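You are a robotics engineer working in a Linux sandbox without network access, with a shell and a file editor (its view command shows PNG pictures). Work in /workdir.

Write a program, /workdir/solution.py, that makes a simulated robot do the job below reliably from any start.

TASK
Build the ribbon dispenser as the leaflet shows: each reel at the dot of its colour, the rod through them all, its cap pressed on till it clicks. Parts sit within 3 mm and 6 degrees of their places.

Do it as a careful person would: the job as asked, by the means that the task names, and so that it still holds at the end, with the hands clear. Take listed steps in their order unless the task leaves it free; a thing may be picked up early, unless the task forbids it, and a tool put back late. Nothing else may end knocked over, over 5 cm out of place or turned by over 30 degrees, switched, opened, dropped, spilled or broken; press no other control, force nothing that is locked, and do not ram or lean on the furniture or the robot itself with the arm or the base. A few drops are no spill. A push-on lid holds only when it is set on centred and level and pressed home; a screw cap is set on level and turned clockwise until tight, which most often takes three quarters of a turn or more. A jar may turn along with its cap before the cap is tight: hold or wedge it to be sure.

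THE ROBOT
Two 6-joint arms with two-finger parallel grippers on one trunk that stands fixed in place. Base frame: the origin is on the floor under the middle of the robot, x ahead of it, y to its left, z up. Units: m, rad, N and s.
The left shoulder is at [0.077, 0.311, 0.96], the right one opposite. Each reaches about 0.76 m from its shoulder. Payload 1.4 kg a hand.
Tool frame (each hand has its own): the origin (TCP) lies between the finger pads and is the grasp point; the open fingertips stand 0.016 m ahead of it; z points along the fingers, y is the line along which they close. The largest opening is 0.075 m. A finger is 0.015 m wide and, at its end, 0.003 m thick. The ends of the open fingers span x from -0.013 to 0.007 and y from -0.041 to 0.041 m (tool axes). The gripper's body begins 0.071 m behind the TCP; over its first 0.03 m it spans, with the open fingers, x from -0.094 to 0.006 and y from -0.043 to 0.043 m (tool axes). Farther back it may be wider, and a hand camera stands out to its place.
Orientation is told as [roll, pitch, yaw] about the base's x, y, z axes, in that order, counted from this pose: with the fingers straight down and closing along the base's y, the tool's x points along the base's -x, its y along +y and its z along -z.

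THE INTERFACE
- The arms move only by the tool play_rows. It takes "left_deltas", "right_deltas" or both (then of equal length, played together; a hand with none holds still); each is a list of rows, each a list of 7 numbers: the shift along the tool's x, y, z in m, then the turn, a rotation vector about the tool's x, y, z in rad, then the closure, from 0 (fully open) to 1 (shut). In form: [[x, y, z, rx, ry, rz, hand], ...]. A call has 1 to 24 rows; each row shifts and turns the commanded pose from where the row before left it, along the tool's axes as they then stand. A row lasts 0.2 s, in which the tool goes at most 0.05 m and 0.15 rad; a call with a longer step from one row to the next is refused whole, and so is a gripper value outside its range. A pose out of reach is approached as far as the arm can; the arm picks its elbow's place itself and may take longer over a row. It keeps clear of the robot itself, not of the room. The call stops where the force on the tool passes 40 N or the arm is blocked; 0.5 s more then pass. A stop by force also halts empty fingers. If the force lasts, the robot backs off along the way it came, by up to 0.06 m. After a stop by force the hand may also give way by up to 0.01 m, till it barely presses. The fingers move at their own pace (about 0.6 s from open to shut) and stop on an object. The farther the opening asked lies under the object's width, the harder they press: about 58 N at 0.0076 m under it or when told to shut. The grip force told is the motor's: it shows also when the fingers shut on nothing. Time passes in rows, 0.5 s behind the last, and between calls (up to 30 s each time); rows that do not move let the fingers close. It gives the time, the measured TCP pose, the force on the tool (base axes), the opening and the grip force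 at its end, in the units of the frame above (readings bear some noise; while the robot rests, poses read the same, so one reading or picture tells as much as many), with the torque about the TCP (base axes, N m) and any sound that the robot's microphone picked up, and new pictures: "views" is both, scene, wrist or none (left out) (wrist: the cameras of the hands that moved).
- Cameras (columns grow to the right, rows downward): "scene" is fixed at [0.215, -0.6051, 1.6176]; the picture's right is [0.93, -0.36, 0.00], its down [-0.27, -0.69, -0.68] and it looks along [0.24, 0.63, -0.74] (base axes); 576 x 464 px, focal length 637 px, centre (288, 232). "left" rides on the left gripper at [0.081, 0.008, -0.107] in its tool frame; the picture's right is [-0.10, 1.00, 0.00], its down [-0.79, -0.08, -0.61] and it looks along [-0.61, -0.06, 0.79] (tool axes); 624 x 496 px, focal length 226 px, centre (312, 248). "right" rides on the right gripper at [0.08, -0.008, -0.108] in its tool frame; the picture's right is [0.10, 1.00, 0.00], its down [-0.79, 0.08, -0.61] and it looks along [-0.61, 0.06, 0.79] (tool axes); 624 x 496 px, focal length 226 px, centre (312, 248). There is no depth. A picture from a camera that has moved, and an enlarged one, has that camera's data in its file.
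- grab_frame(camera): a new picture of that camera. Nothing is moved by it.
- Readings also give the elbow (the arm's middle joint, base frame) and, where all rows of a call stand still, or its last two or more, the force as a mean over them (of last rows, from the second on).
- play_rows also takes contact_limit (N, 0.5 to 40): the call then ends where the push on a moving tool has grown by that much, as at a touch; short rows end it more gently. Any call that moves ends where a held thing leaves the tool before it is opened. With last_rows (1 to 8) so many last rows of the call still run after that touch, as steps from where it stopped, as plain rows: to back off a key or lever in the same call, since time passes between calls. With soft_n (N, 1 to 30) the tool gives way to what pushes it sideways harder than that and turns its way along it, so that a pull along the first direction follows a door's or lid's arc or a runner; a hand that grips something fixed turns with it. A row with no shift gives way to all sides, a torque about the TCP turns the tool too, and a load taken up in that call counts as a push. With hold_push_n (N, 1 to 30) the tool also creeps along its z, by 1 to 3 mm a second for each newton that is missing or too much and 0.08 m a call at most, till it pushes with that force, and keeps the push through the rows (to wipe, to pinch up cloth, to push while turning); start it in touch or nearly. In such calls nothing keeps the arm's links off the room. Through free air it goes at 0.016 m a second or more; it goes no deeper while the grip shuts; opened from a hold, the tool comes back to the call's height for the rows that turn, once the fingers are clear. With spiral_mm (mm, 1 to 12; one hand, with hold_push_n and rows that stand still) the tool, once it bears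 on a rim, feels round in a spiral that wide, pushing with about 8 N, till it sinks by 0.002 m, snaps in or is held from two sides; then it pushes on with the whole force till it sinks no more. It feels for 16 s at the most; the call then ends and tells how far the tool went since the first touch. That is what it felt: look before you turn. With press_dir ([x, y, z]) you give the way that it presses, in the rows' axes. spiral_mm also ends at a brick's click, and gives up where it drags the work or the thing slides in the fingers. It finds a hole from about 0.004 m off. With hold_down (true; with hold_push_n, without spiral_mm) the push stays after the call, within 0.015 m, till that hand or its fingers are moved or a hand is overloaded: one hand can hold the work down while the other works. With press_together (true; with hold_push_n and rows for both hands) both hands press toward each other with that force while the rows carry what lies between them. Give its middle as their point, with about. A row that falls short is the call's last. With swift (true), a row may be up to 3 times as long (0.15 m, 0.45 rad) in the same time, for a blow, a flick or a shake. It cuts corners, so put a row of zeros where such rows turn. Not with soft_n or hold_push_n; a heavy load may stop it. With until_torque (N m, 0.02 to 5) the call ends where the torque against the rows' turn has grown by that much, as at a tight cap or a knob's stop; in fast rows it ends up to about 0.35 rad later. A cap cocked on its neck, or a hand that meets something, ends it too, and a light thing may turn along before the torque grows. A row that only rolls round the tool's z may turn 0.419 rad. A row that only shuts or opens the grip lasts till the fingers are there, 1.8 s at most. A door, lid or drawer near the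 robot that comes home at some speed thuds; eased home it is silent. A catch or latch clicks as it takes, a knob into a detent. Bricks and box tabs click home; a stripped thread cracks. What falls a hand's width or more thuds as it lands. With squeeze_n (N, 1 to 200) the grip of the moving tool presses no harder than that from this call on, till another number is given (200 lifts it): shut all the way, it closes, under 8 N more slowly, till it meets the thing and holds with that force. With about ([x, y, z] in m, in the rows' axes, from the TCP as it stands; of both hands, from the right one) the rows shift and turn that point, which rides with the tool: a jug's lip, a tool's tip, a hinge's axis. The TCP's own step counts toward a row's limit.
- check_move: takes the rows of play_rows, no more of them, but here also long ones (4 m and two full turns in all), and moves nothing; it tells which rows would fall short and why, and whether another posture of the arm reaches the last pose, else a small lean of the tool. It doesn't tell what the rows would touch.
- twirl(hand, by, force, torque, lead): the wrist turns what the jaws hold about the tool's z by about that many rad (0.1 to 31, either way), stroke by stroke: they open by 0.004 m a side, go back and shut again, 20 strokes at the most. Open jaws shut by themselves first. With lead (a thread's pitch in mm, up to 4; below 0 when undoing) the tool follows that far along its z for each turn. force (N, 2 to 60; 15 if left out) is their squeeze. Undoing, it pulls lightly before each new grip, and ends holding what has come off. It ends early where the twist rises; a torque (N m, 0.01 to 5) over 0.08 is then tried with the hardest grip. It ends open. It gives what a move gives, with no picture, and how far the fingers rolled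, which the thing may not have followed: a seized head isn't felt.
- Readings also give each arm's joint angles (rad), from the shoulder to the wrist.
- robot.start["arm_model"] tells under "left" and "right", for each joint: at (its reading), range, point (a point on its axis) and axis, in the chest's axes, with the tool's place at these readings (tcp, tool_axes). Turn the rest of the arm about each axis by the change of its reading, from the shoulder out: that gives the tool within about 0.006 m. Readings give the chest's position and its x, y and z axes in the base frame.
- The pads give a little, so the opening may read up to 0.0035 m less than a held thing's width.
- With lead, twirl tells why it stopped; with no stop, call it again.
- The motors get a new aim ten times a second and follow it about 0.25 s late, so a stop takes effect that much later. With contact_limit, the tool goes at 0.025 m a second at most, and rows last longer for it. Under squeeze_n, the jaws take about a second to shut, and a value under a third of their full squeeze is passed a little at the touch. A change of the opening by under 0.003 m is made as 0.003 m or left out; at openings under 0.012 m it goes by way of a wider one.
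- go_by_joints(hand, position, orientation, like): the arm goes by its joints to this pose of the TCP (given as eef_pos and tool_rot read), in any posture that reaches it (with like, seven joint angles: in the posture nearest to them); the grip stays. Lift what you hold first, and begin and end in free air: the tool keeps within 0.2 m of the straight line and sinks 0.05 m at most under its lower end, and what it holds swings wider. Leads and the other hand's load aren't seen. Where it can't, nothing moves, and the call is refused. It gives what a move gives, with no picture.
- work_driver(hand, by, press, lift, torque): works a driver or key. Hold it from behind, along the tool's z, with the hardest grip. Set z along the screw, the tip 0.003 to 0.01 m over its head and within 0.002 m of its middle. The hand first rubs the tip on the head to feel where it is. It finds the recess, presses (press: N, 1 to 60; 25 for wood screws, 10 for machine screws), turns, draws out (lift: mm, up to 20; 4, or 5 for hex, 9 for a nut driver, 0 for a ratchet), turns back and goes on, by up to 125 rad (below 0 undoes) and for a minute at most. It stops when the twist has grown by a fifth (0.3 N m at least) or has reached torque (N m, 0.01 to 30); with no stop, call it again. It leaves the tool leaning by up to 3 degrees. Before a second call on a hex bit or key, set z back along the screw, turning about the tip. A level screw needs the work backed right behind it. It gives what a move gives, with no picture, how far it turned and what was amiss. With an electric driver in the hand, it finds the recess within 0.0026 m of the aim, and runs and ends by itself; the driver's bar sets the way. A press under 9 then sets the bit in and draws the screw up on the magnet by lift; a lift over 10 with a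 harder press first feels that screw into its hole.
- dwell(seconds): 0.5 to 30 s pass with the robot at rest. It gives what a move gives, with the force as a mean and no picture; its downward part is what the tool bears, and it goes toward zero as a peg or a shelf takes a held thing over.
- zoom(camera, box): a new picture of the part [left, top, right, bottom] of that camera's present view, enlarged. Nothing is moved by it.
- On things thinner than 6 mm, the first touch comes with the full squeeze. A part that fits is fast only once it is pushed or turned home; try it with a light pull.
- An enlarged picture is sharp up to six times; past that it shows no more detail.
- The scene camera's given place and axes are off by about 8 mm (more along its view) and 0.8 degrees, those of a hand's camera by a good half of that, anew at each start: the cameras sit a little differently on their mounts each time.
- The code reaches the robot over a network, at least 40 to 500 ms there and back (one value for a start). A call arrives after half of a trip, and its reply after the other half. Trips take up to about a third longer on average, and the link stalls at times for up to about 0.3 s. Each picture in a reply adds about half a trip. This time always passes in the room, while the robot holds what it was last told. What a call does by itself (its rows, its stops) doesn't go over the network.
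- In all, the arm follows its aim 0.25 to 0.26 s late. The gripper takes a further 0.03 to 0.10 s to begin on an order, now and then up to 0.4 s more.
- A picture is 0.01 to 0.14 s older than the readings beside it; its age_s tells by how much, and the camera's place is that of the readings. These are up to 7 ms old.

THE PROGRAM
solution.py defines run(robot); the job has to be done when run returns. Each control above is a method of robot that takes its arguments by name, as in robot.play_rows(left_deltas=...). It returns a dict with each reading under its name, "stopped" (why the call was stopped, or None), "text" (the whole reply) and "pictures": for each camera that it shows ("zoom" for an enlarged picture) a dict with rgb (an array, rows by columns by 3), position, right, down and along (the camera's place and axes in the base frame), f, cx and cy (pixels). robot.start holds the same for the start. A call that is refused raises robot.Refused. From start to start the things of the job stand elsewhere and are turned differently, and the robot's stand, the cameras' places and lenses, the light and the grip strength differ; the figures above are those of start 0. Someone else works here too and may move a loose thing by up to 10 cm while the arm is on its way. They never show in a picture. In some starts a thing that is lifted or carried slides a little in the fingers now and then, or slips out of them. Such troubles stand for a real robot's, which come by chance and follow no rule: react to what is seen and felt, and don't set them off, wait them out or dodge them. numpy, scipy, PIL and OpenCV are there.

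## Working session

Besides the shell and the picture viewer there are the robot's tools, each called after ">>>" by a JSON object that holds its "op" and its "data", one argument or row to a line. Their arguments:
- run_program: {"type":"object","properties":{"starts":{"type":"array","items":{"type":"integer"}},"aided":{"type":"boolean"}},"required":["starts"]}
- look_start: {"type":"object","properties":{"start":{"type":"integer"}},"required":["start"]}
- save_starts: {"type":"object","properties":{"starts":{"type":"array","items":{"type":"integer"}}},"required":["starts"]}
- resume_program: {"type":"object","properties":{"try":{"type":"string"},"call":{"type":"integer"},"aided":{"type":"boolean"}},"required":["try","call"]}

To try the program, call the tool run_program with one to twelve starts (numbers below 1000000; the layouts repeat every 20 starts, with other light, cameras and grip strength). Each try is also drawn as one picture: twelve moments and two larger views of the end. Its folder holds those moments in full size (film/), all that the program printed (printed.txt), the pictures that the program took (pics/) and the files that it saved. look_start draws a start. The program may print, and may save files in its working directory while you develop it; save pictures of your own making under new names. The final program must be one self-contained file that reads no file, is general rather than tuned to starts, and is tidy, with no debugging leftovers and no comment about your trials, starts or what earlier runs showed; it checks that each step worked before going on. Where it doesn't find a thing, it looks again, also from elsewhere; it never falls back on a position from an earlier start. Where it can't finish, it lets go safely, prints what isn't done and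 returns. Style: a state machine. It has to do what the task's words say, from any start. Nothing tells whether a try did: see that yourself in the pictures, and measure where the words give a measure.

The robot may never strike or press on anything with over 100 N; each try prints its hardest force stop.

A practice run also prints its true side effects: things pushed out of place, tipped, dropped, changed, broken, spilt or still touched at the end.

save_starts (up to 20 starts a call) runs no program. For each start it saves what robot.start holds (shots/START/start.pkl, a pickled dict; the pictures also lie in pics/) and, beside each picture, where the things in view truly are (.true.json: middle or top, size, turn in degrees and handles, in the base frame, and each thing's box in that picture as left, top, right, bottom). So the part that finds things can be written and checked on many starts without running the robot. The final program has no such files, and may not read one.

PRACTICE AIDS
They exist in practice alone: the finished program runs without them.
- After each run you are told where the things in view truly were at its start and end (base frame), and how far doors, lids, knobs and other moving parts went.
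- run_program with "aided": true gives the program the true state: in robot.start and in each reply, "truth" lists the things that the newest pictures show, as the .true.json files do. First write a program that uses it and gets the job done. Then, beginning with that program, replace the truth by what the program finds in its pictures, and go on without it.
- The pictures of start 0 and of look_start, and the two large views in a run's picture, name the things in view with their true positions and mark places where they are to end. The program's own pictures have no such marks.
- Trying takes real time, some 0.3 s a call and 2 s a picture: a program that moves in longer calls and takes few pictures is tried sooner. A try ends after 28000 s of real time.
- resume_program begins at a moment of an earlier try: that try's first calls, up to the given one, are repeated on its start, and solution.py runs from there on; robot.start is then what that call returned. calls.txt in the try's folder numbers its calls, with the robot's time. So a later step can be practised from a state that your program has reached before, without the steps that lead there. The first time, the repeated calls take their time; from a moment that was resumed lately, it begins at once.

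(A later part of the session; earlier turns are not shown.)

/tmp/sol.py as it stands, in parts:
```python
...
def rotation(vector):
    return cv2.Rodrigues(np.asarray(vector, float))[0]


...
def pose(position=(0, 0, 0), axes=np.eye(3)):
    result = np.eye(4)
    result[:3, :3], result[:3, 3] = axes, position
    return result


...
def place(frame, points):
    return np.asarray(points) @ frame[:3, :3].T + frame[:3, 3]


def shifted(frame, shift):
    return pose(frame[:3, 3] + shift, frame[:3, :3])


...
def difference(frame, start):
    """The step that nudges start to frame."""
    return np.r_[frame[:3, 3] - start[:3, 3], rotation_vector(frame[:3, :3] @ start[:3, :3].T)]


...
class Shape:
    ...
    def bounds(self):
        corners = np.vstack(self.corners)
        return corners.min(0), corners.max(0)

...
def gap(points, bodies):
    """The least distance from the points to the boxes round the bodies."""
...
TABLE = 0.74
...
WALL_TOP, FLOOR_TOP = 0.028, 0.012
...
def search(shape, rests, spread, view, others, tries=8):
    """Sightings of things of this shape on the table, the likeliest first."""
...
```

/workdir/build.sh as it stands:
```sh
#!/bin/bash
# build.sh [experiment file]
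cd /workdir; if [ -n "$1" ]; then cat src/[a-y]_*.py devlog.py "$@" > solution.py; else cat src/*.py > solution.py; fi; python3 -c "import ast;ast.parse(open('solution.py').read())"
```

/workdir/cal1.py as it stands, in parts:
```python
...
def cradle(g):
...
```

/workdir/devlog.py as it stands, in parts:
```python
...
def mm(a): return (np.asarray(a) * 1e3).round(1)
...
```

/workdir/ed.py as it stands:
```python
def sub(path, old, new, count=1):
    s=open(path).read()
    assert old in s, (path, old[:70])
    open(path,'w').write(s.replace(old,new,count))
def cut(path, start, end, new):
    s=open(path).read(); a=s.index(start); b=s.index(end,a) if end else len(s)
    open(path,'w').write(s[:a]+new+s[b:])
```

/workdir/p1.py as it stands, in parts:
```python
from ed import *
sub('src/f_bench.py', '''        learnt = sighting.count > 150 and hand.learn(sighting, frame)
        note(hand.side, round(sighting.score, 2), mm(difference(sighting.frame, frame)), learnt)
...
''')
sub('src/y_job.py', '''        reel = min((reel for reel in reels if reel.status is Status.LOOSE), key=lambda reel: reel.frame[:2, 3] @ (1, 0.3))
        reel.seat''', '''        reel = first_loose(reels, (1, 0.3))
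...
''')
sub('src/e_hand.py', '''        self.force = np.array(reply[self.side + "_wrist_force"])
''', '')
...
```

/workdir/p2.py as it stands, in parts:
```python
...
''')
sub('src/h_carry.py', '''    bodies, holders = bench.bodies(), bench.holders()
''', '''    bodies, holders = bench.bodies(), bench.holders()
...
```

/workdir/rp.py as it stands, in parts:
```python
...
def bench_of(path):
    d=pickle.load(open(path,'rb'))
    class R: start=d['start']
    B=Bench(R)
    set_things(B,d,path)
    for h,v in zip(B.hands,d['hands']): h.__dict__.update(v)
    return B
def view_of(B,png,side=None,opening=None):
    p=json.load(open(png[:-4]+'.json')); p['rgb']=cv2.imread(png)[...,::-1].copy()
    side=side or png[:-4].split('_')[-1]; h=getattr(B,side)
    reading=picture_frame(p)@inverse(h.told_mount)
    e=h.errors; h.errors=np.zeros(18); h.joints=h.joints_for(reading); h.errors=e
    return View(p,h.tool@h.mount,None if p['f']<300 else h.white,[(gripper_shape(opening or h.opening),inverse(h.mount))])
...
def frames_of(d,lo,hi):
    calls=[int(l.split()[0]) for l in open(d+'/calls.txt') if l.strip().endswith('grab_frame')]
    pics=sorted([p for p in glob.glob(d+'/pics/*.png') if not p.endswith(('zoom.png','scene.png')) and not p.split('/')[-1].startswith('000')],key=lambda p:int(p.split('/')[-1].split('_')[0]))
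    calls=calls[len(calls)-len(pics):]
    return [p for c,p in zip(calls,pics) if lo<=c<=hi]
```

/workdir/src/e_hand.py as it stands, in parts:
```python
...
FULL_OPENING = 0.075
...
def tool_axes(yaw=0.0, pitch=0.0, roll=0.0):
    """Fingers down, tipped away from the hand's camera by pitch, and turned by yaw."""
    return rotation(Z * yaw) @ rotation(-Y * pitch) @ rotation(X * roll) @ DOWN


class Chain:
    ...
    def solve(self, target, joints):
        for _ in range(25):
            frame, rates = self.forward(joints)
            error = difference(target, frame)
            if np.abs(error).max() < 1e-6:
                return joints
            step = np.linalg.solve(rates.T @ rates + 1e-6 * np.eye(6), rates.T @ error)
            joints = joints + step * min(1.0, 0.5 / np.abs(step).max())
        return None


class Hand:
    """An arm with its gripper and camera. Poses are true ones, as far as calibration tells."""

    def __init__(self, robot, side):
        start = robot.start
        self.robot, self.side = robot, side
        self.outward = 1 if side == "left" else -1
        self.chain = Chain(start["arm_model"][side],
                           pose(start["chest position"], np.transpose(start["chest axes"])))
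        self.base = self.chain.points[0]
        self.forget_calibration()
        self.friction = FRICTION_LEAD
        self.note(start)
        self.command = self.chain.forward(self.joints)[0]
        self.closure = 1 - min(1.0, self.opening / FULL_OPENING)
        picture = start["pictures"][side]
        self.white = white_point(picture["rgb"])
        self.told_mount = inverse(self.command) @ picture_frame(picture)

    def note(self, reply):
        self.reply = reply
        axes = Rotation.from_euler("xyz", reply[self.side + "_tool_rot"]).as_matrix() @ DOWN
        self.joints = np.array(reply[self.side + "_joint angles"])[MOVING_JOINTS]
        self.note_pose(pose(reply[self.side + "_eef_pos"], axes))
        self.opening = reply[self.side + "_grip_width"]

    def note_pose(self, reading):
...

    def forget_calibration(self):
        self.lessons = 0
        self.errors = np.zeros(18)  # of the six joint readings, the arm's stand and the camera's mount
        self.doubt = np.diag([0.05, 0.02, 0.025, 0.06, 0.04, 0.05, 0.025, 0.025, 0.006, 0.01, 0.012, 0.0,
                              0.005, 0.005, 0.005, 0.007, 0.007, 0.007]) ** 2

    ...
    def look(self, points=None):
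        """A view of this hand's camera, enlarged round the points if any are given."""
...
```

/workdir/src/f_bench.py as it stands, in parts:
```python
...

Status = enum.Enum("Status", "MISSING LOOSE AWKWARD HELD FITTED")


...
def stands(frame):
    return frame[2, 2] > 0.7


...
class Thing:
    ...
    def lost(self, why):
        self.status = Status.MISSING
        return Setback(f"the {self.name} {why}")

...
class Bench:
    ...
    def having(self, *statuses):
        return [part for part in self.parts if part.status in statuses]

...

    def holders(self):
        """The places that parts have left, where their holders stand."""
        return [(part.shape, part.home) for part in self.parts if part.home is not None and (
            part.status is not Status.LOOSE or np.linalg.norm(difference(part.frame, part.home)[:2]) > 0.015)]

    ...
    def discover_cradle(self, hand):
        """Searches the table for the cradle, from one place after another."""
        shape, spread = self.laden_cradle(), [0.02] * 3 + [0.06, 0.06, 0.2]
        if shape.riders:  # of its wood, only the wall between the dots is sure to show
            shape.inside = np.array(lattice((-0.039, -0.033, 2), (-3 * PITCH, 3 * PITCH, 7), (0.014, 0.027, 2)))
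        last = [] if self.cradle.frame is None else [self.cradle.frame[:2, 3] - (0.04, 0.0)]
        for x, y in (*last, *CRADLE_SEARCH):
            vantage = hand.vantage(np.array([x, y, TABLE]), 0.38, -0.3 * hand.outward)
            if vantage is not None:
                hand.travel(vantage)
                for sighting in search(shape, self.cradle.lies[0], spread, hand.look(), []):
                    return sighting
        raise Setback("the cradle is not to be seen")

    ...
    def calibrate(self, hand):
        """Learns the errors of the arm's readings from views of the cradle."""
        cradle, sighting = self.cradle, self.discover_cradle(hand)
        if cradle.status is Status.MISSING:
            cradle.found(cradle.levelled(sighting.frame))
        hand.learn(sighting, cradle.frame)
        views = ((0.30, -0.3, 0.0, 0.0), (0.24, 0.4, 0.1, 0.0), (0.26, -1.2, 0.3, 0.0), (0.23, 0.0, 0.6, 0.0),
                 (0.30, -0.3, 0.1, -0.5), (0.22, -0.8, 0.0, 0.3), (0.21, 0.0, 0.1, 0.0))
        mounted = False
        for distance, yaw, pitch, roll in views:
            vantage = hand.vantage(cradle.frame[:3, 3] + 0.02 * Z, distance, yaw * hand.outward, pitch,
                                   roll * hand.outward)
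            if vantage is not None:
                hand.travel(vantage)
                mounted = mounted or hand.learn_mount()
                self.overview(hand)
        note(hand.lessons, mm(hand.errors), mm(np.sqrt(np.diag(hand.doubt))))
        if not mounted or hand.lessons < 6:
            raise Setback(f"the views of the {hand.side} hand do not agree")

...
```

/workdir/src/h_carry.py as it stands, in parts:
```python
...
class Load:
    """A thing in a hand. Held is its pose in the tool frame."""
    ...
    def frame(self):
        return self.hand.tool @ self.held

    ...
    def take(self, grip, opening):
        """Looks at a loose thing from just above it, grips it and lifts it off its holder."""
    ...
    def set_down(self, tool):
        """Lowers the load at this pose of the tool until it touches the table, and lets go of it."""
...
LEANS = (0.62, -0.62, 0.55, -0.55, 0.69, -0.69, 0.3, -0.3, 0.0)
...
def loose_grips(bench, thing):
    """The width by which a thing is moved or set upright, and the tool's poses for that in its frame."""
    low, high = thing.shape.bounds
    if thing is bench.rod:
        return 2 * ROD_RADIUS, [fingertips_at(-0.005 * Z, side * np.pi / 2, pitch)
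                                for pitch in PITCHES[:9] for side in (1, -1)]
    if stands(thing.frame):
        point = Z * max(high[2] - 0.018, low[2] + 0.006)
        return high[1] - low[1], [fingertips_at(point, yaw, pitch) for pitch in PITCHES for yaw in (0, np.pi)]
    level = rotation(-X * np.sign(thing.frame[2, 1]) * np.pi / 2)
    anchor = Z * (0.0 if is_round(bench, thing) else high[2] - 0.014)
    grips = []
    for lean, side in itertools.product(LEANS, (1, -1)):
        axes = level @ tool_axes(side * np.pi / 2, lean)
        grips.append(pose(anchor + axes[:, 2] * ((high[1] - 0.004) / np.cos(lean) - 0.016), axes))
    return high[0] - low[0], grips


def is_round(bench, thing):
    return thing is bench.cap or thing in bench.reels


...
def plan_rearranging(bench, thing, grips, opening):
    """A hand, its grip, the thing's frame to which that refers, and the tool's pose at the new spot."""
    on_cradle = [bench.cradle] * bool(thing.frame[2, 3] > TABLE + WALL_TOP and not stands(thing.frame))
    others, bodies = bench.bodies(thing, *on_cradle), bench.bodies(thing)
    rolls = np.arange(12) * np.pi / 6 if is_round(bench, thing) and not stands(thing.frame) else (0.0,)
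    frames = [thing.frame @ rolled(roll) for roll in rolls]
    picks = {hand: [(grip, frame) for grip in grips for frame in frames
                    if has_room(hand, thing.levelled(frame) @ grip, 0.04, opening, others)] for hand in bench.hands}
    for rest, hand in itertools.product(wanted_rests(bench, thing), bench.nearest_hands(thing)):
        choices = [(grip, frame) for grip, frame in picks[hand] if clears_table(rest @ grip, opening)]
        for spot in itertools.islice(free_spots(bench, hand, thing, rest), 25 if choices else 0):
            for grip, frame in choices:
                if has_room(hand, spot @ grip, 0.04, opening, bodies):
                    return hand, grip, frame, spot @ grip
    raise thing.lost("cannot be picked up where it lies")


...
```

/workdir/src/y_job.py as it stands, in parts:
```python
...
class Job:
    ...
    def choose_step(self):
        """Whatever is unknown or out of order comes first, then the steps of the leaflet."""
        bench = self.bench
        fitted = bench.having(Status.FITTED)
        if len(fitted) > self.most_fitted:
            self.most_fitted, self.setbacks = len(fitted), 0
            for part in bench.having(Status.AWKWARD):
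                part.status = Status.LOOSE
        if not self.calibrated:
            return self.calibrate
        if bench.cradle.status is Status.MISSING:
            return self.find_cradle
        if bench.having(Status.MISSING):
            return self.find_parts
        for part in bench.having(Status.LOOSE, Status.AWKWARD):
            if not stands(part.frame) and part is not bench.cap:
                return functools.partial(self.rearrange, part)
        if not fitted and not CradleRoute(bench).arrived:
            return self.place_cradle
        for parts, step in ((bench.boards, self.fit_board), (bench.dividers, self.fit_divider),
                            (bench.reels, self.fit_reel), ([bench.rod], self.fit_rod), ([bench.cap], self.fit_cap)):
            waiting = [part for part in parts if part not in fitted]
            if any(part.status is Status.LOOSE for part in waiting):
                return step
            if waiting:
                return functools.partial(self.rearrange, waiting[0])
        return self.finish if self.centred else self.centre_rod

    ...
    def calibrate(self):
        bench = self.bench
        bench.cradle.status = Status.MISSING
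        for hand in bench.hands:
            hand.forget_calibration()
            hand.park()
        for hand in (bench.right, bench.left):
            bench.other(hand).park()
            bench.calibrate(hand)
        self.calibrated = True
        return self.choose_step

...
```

```bash
cd /workdir
cat > p3.py <<'EOF'
from ed import *
sub('src/e_hand.py', '''        self.forget_calibration()
        self.friction''', '''        self.errors = np.zeros(18)  # of the six joint readings, the arm's stand and the camera's mount
        self.doubt_calibration()
        self.friction''')
sub('src/e_hand.py', '''    def forget_calibration(self):
        self.lessons = 0
        self.errors = np.zeros(18)  # of the six joint readings, the arm's stand and the camera's mount
''', '''    def doubt_calibration(self):
        """Starts learning anew, halfway between what was told and what was learnt."""
        self.lessons, self.errors = 0, self.errors / 2
''')
sub('src/y_job.py', 'hand.forget_calibration()', 'hand.doubt_calibration()')
sub('src/f_bench.py', '''                for sighting in search(shape, self.cradle.lies[0], spread, hand.look(), []):
                    return sighting
''', '''                view, sightings = hand.look(), []
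                for error in HEIGHT_ERRORS if hand.lessons < ENOUGH_LESSONS else (0.0,):
                    rests = [shifted(rest, error * Z) for rest in self.cradle.lies[0]]
                    sightings += itertools.islice(search(shape, rests, spread, view, []), 1)
                note("discover", [(round(s.score, 2), s.count, *mm(s.frame[:3, 3])) for s in sightings])
                if sightings:
                    return max(sightings, key=lambda sighting: sighting.score)
''')
sub('src/f_bench.py', 'hand.lessons < 6', 'hand.lessons < ENOUGH_LESSONS')
sub('src/f_bench.py', '''
Status = enum''', '''HEIGHT_ERRORS = (0.0, 0.025, -0.025)  # of a camera whose arm is not yet calibrated
ENOUGH_LESSONS = 6

Status = enum''')
sub('src/f_bench.py', '''    def holders(self):
''', '''    def on_cradle(self, thing):
        return not stands(thing.frame) and thing.frame[2, 3] > TABLE + WALL_TOP

    def holders(self):
''')
sub('src/y_job.py', '''            if not stands(part.frame) and part is not bench.cap:
                return functools.partial(self.rearrange, part)
''', '''            if bench.on_cradle(part):
                return functools.partial(self.rearrange, part)
            if not stands(part.frame) and part is not bench.cap:
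                part.status = Status.AWKWARD
''')
sub('src/y_job.py', '"""Whatever is unknown or out of order comes first, then the steps of the leaflet."""',
    '"""Whatever is unknown or in the way comes first, then the leaflet\'s steps, each with its awkward parts last."""')
sub('src/h_carry.py', '''    level = rotation(-X * np.sign(thing.frame[2, 1]) * np.pi / 2)
    anchor = Z * (0.0 if is_round(bench, thing) else high[2] - 0.014)
    grips = []
    for lean, side in itertools.product(LEANS, (1, -1)):
        axes = level @ tool_axes(side * np.pi / 2, lean)
        grips.append(pose(anchor + axes[:, 2] * ((high[1] - 0.004) / np.cos(lean) - 0.016), axes))
    return high[0] - low[0], grips
''', '''    return high[0] - low[0], edge_grips(thing, 0.0 if is_round(bench, thing) else high[2] - 0.014, np.pi / 2)


def edge_grips(thing, height, yaw):
    """The tool's poses round the edges of a thing that lies on its face, at this height of its own."""
    level, grips = rotation(-X * np.sign(thing.frame[2, 1]) * np.pi / 2), []
    for lean, turn in itertools.product(LEANS, (0.0, np.pi)):
        axes = level @ tool_axes(yaw - turn, lean)
        depth = (thing.shape.bounds[1][1] - 0.004) / np.cos(lean) - 0.016
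        grips.append(pose(height * Z + depth * axes[:, 2], axes))
    return grips
''')
sub('src/h_carry.py', '''    """A hand, its grip, the thing's frame to which that refers, and the tool's pose at the new spot."""
    on_cradle = [bench.cradle] * bool(thing.frame[2, 3] > TABLE + WALL_TOP and not stands(thing.frame))
    others, bodies = bench.bodies(thing, *on_cradle), bench.bodies(thing)
''', '''    """A hand, its grip, the thing's frame to which that refers, and the tool's pose at the new spot, or None."""
    bodies = bench.bodies(thing)
    others = bench.bodies(thing, bench.cradle) if bench.on_cradle(thing) else bodies
''')
cut('src/h_carry.py', '''    raise thing.lost("cannot be picked up where it lies")''', None, '''    return None


def remedies(bench, thing):
    """What to move, by which width and with which grips: the thing, else its neighbours, else it by its ends."""
    def distance(part):
        return gap(place(thing.frame, thing.shape.points), [(part.shape, part.frame)])

    crowd = [part for part in bench.having(Status.LOOSE) if part is not thing and distance(part) < 0.03]
    for part in (thing, *sorted(crowd, key=distance)):
        yield part, *loose_grips(bench, part)
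    if not stands(thing.frame) and not is_round(bench, thing):
        low, high = thing.shape.bounds
        yield thing, high[2] - low[2], edge_grips(thing, (low[2] + high[2]) / 2, 0.0)


def rearrange(bench, thing):
    """Works toward getting a thing that has fallen over, or lies askew or out of reach, to where it can be taken."""
    for part, width, grips in remedies(bench, thing):
        opening = min(FULL_OPENING, width + 0.02)
        plan = plan_rearranging(bench, part, grips, opening)
        if plan is not None:
            hand, grip, part.frame, goal = plan
            note("rearrange", part.name, width, hand.side, mm(part.frame[:3, 3]), "to", mm(goal[:3, 3]), (part.frame @ grip)[:3, 2], goal[:3, 2])
            load = Load(bench, hand, part, width)
            load.take(grip, opening)
            return load.set_down(goal)
    raise thing.lost("cannot be picked up where it lies")
''')
EOF
python3 p3.py && python3 final.py /tmp/sol.py && cat > t6.py <<'EOF'
from rp import *
d='runs/062_start100'
B=bench_of(d+'/state_calibrate_61.pkl'); h=B.left; truth=B.cradle.frame; h.errors=np.zeros(18)
for p in frames_of(d,33,40):
    v=view_of(B,p,opening=0.075); t=time.time()
    for e in HEIGHT_ERRORS:
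        s=next(search(B.cradle.shape,[shifted(r,e*Z) for r in B.cradle.lies[0]],[0.02]*3+[0.06,0.06,0.2],v,[]),None)
        print(p[-12:],e,s and (round(s.score,2),s.count,mm(difference(s.frame,truth))),round(time.time()-t,1))
for s in (84,87,89,100):
    p=sorted(glob.glob(f'runs/062_start{s}/state_rearrange*'),key=lambda p:int(p.split('_')[-1][:-4]))[-1]
    B=bench_of(p); th=[x for x in B.parts if x.status in (Status.LOOSE,Status.AWKWARD) and not stands(x.frame)][0]; t=time.time()
    print(s,th.name,th.frame[:3,3],th.frame[2,:3],[(part.name,round(w,3),plan_rearranging(B,part,g,min(.075,w+.02)) is not None) for part,w,g in remedies(B,th)],round(time.time()-t))
EOF
python3 t6.py
```

```text
unused globals []
unused attrs []
2250 lines
045_left.png 0.0 None 2.0
045_left.png 0.025 (np.float64(0.91), 769, array([  1. ,  -7. ,  22.7, -80.4, -82.9, 100.2])) 2.9
045_left.png -0.025 None 4.9
047_left.png 0.0 None 2.0
047_left.png 0.025 (np.float64(0.92), 714, array([  3. ,  -2.1,  27.2, -72. , -86.2, 103.7])) 2.9
047_left.png -0.025 None 5.0
050_left.png 0.0 (np.float64(0.76), 542, array([  16.9,   -7.1,    9.4,  -70.6, -118.7,  121.3])) 1.1
050_left.png 0.025 (np.float64(0.94), 538, array([ -3.2,   1.2,  26.3, -80. , -78.3, 104.2])) 1.8
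050_left.png -0.025 None 3.5
84 end board [0.41 0.25 0.74] [-0.  1. -0.] [('end board', np.float64(0.058), False), ('blue reel', np.float64(0.024), True), ('red reel', np.float64(0.024), True), ('end board', np.float64(0.066), True)] 1
87 divider [ 0.62 -0.15  0.74] [0. 1. 0.] [('divider', np.float64(0.058), False), ('divider', np.float64(0.054), True)] 1
89 divider [ 0.25 -0.17  0.77] [-0.  1.  0.] [('divider', np.float64(0.058), False), ('divider', np.float64(0.006), False), ('divider', np.float64(0.054), True)] 0
100 divider [ 0.51 -0.15  0.74] [-0.  1.  0.] [('divider', np.float64(0.058), False), ('divider', np.float64(0.006), True), ('divider', np.float64(0.054), False)] 2
```

```bash
cd /workdir && python3 - <<'EOF'
from ed import *
sub('src/f_bench.py', '''        return not stands(thing.frame) and thing.frame[2, 3] > TABLE + WALL_TOP
''', '''        near = gap(thing.frame[None, :3, 3], [(self.cradle.shape, self.cradle.frame)]) < 0.02
        return near and not stands(thing.frame) and thing.frame[2, 3] > TABLE + WALL_TOP
''')
EOF
for s in 84 87 89 100; do ls runs/062_start$s | grep state_rearr | sort -t_ -k3 -n | head -1; done
cat > x.py <<'EOF'
CASES = {
 '062_start84 rearrange_150': dict(stop=('fit_divider',)),
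 '062_start87 rearrange_374': dict(stop=('fit_reel',)),
 '062_start100 rearrange_757': dict(stop=('fit_reel',)),
}
EOF
for k in "062_start84/state_rearrange_150" "062_start87/state_rearrange_374" "062_start100/state_rearrange_757"; do ls runs/$k.pkl; done; ./build.sh e26.py x.py
```

```text
state_rearrange_150.pkl
state_rearrange_374.pkl
state_rearrange_270.pkl
state_rearrange_757.pkl
runs/062_start84/state_rearrange_150.pkl
runs/062_start87/state_rearrange_374.pkl
runs/062_start100/state_rearrange_757.pkl
```

```bash
cd /workdir && ls && wc -l solution.py solution_060.py src/* && cat x.py && cat e26.py && cat build.sh && cat final.py
```

```text
build.sh
cal028.pkl
cal1.py
cal10.py
cal11.py
cal2.py
cal3.py
cal4.py
cal5.py
cal6.py
cal7.py
cal8.py
cal9.py
dev.py
devlog.py
e1.py
e10.py
e11.py
e12.py
e13.py
e14.py
e15.py
e2.py
e20.py
e21.py
e22.py
e23.py
e24.py
e25.py
e26.py
e27.py
e3.py
e4.py
e5.py
e6.py
e7.py
e8.py
e9.py
ed.py
final.py
kin.py
lib0.py
mont.py
nt.sh
p1.py
p2.py
p3.py
pics
plot.py
res.py
rp.py
runs
shots
solution.py
solution_060.py
src
src_ctx6
src_ctx8
st1.py
start0
t0.py
t1.py
t10.py
t11.py
t12.py
t13.py
t14.py
t15.py
t16.py
t17.py
t18.py
t19.py
t2.py
t20.py
t21.py
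t22.py
t23.py
t24.py
t25.py
t26.py
t27.py
t28.py
t29.py
t3.py
t30.py
t31.py
t32.py
t33.py
t34.py
t35.py
t36.py
t4.py
t5.py
t6.py
t7.py
t8.py
t9.py
t9b.py
v
x.py
  2433 solution.py
  2217 solution_060.py
    85 src/a_geom.py
   115 src/b_shape.py
   127 src/c_parts.py
   326 src/d_vision.py
   329 src/e_hand.py
   308 src/f_bench.py
   106 src/g_cradle.py
   276 src/h_carry.py
   102 src/i_plates.py
   120 src/j_rod.py
   196 src/k_cap.py
   198 src/y_job.py
     4 src/z_run.py
  6942 total
CASES = {
 '062_start84 rearrange_150': dict(stop=('fit_divider',)),
 '062_start87 rearrange_374': dict(stop=('fit_reel',)),
 '062_start100 rearrange_757': dict(stop=('fit_reel',)),
}
def run(robot):
    import glob
    here = np.array(robot.start['left_joint angles'] + robot.start['right_joint angles'])
    best = None
    for f in glob.glob('/workdir/runs/*/state_*.pkl'):
        key = f[14:-4].replace('/state_', ' ')
        if key in CASES:
            d = pickle.load(open(f, 'rb'))
            e = np.abs(np.concatenate([h['joints'] for h in d['hands']]) - here[[0,1,3,4,5,6,7,8,10,11,12,13]]).max()
            if best is None or e < best[0]: best = (e, f, key)
    print('resume', best[2], round(best[0], 4))
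    job = resume(robot, best[1][14:]); DROP.update(CASES[best[2]])
    DROP.get('prepare', lambda job: 0)(job)
    drive(job, stop=DROP.get('stop', ()), done=lambda: DROPPED and not DROP.get('on') and (DROPPED[0].status is Status.FITTED or DROP.get('early') and DROPPED[0].status is Status.LOOSE and stands(DROPPED[0].frame)))
DROP = dict(name='nothing', carry=1, share=0.3); DROPPED = []
_carry = Load.carry
COUNT = [0]
def _dropping(self, frame):
    if DROP['name'] in self.thing.name:
        COUNT[0] += 1
        if COUNT[0] == DROP['carry']:
            hand = self.hand; goal = self.tool_for(frame)
            spot = between(hand.tool, goal, DROP['share'])
            if DROP.get('height') is not None: spot[2, 3] = TABLE + DROP['height']
            if DROP.get('at') is not None: spot[:2, 3] = DROP['at']
            if DROP.get('turn') is not None: spot = nudged(spot, np.r_[0, 0, 0, DROP['turn']])
            print('leeway', hand.leeway(spot), hand.leeway(shifted(spot, 0.05 * Z)))
            hand.travel(spot, place(inverse(hand.tool), self.corners))
            hand.set_opening(FULL_OPENING); frame_ = self.frame; hand.move(shifted(hand.tool, 0.07 * Z)); self.held = inverse(hand.tool) @ frame_; hand.set_opening(0.0); DROPPED.append(self.thing)
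            if DROP.get('push'):
                a = fingertips_at(frame_[:3, 3] * (1, 1, 0) + (0, -0.03, TABLE + 0.04), 0, 0.3); hand.travel(a); hand.move(shifted(a, 0.05 * Y), 0.005); hand.move(shifted(hand.tool, 0.06 * Z)); self.held = inverse(hand.tool) @ frame_
            note('DROPPED', self.thing.name, mm(self.frame[:3, 3])); print('dropped', self.thing.name, mm(self.frame[:3, 3]))
            self.check()
    return _carry(self, frame)
Load.carry = _dropping
def knock(job, thing, lie_index, dry=False):
    B = job.bench; flat = thing.lies[lie_index][0]; old = thing.frame
    thing.frame = pose(old[:3, 3], flat[:3, :3]); width, grips = loose_grips(B, thing); thing.frame = old
    opening = min(FULL_OPENING, width + 0.02); hand = B.nearest_hands(thing)[0]
    level = rotation(-X * np.sign(flat[2, 1]) * np.pi / 2); high = thing.shape.bounds[1]
    grips = [pose(axes[:, 2] * depth, axes) for depth in ((0.0, -0.006) if thing is not B.cap else (-0.011,)) for lean in (0.8, -0.8, 0.9, -0.9) for side in (1, -1) for axes in [level @ tool_axes(side * np.pi / 2, lean)]]
    for grip, roll, turn in itertools.product(grips, np.arange(12) * np.pi / 6, (np.eye(4), HALF_TURN)):
        if has_room(hand, thing.levelled(old) @ turn @ rolled(roll) @ grip, 0.04, opening, B.bodies(thing)):
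            for yaw in np.arange(12) * np.pi / 6:
                for spot in itertools.islice(free_spots(B, hand, thing, nudged(flat, (0, 0, 0, 0, 0, yaw))), 8):
                    if has_room(hand, spot @ grip, 0.04, opening, B.bodies(thing)):
                        if dry: return spot, grip
                        thing.frame = old @ turn @ rolled(roll); load = Load(B, hand, thing, width)
                        load.take(grip, opening); load.set_down(spot @ grip); DROPPED.append(thing); note('DROPPED'); return
    print('no knock'); raise SystemExit
#!/bin/bash
# build.sh [experiment file]
cd /workdir; if [ -n "$1" ]; then cat src/[a-y]_*.py devlog.py "$@" > solution.py; else cat src/*.py > solution.py; fi; python3 -c "import ast;ast.parse(open('solution.py').read())"
"""final.py: concatenates src, strips the dev calls, normalises blank lines, lints, writes solution.py"""
import ast, builtins, glob, re, symtable, sys
text = ''.join(open(p).read() for p in sorted(glob.glob('/workdir/src/*.py')))
out = []
for line in text.split('\n'):
    s = line.strip()
    if re.match(r'(note|show|keep)\(|def say\(|if sighting.score < 0.7: keep\(|for view in views: show\(', s):
        if s.startswith('def say(') and out[-1] == '': out.pop()
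        continue
    out.append(re.sub(r'; say\(.*\)$', '', line).rstrip())
text = '\n'.join(out)
text = re.sub(r'\n{4,}', '\n\n\n', text)
text = re.sub(r'\n+(# -{20,})', r'\n\n\n\1', text)
text = text.strip('\n') + '\n'
tree = ast.parse(text)
top = symtable.symtable(text, 's', 'exec')
defined = {s.get_name() for s in top.get_symbols() if s.is_assigned() or s.is_imported() or s.is_namespace()}
def walk(t):
    yield t
    for c in t.get_children(): yield from walk(c)
used = set()
for t in walk(top):
    for s in t.get_symbols():
        if s.is_referenced() and (s.is_global() or t is top):
            used.add(s.get_name())
            if s.get_name() not in defined and not hasattr(builtins, s.get_name()): print('UNDEFINED', s.get_name(), t.get_name())
print('unused globals', sorted(defined - used - {'run'}))
for f in ast.walk(tree):
    if isinstance(f, ast.FunctionDef):
        names = [n for n in ast.walk(f) if isinstance(n, ast.Name)]
        loads = {n.id for n in names if isinstance(n.ctx, ast.Load)}
        un = ({n.id for n in names if isinstance(n.ctx, ast.Store)} | {a.arg for a in f.args.args}) - loads - {'_', 'self'}
        if un: print('unused locals', f.name, un)
attrs = [n for n in ast.walk(tree) if isinstance(n, ast.Attribute)]
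read = {n.attr for n in attrs if isinstance(n.ctx, ast.Load)}
meth = {f.name for c in ast.walk(tree) if isinstance(c, ast.ClassDef) for f in c.body if isinstance(f, ast.FunctionDef)}
print('unused attrs', sorted(({n.attr for n in attrs if isinstance(n.ctx, ast.Store)} | meth) - read - {'__init__'}))
for k, l in enumerate(text.split('\n'), 1):
    if len(l) > 120: print('long', k, len(l), l.strip()[:70])
open(sys.argv[1] if len(sys.argv) > 1 else '/workdir/solution.py', 'w').write(text)
print(text.count('\n'), 'lines')
```

>>> {"op": "resume_program", "data": {
  "try": "062_start84",
  "call": 150,
  "aided": true
}}

```text
start 84: the program ran to its end; ended at 394 s after 87 calls; force stops 0; side effects: none; picture: runs/063_start84/film.png
truly, at the start (base frame, m): dispenser cradle middle [0.391, 0.021, 0.755], turned 77.0 degrees; end board middle [0.44, 0.24, 0.773], turned -90.0 degrees; end board middle [0.44, -0.14, 0.773], turned -90.0 degrees; divider middle [0.255, -0.14, 0.767], turned -90.0 degrees; divider middle [0.255, -0.195, 0.767], turned -90.0 degrees; divider middle [0.255, -0.25, 0.767], turned -90.0 degrees; divider middle [0.35, -0.17, 0.767], turned -90.0 degrees; divider middle [0.35, -0.225, 0.767], turned -90.0 degrees; red satin reel middle [0.35, 0.302, 0.765], turned 180.0 degrees; orange satin reel middle [0.255, 0.24, 0.765], turned 180.0 degrees; yellow satin reel middle [0.35, 0.364, 0.765], turned 180.0 degrees; green satin reel middle [0.255, 0.364, 0.765], turned 180.0 degrees; blue satin reel middle [0.35, 0.24, 0.765], turned 180.0 degrees; purple satin reel middle [0.255, 0.302, 0.765], turned 180.0 degrees; reel rod middle [0.255, 0.055, 0.756], turned -90.0 degrees; rod cap middle [0.44, -0.23, 0.749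], turned 90.0 degrees
truly, at the end (base frame, m): dispenser cradle middle [0.369, 0.027, 0.755], turned -91.0 degrees; end board middle [0.421, 0.279, 0.751], turned 90.0 degrees; end board middle [0.371, 0.131, 0.787], turned -91.0 degrees; divider middle [0.255, -0.14, 0.767], turned -90.0 degrees; divider middle [0.255, -0.195, 0.767], turned -90.0 degrees; divider middle [0.255, -0.25, 0.767], turned -90.0 degrees; divider middle [0.35, -0.17, 0.767], turned -90.0 degrees; divider middle [0.35, -0.225, 0.767], turned -90.0 degrees; red satin reel middle [0.43, 0.359, 0.765], turned -2.0 degrees; yellow satin reel middle [0.35, 0.364, 0.765], turned 180.0 degrees; blue satin reel middle [0.426, 0.202, 0.765], turned 178.0 degrees; reel rod middle [0.255, 0.055, 0.756], turned -90.0 degrees; rod cap middle [0.44, -0.23, 0.749], turned 90.0 degrees; leaflet middle [0.698, 0.065, 0.873], turned -79.0 degrees
resume 062_start84 rearrange_150 0.0026
rearrange 234 the end board cannot be picked up where it lies
stopped at fit_divider 237
```

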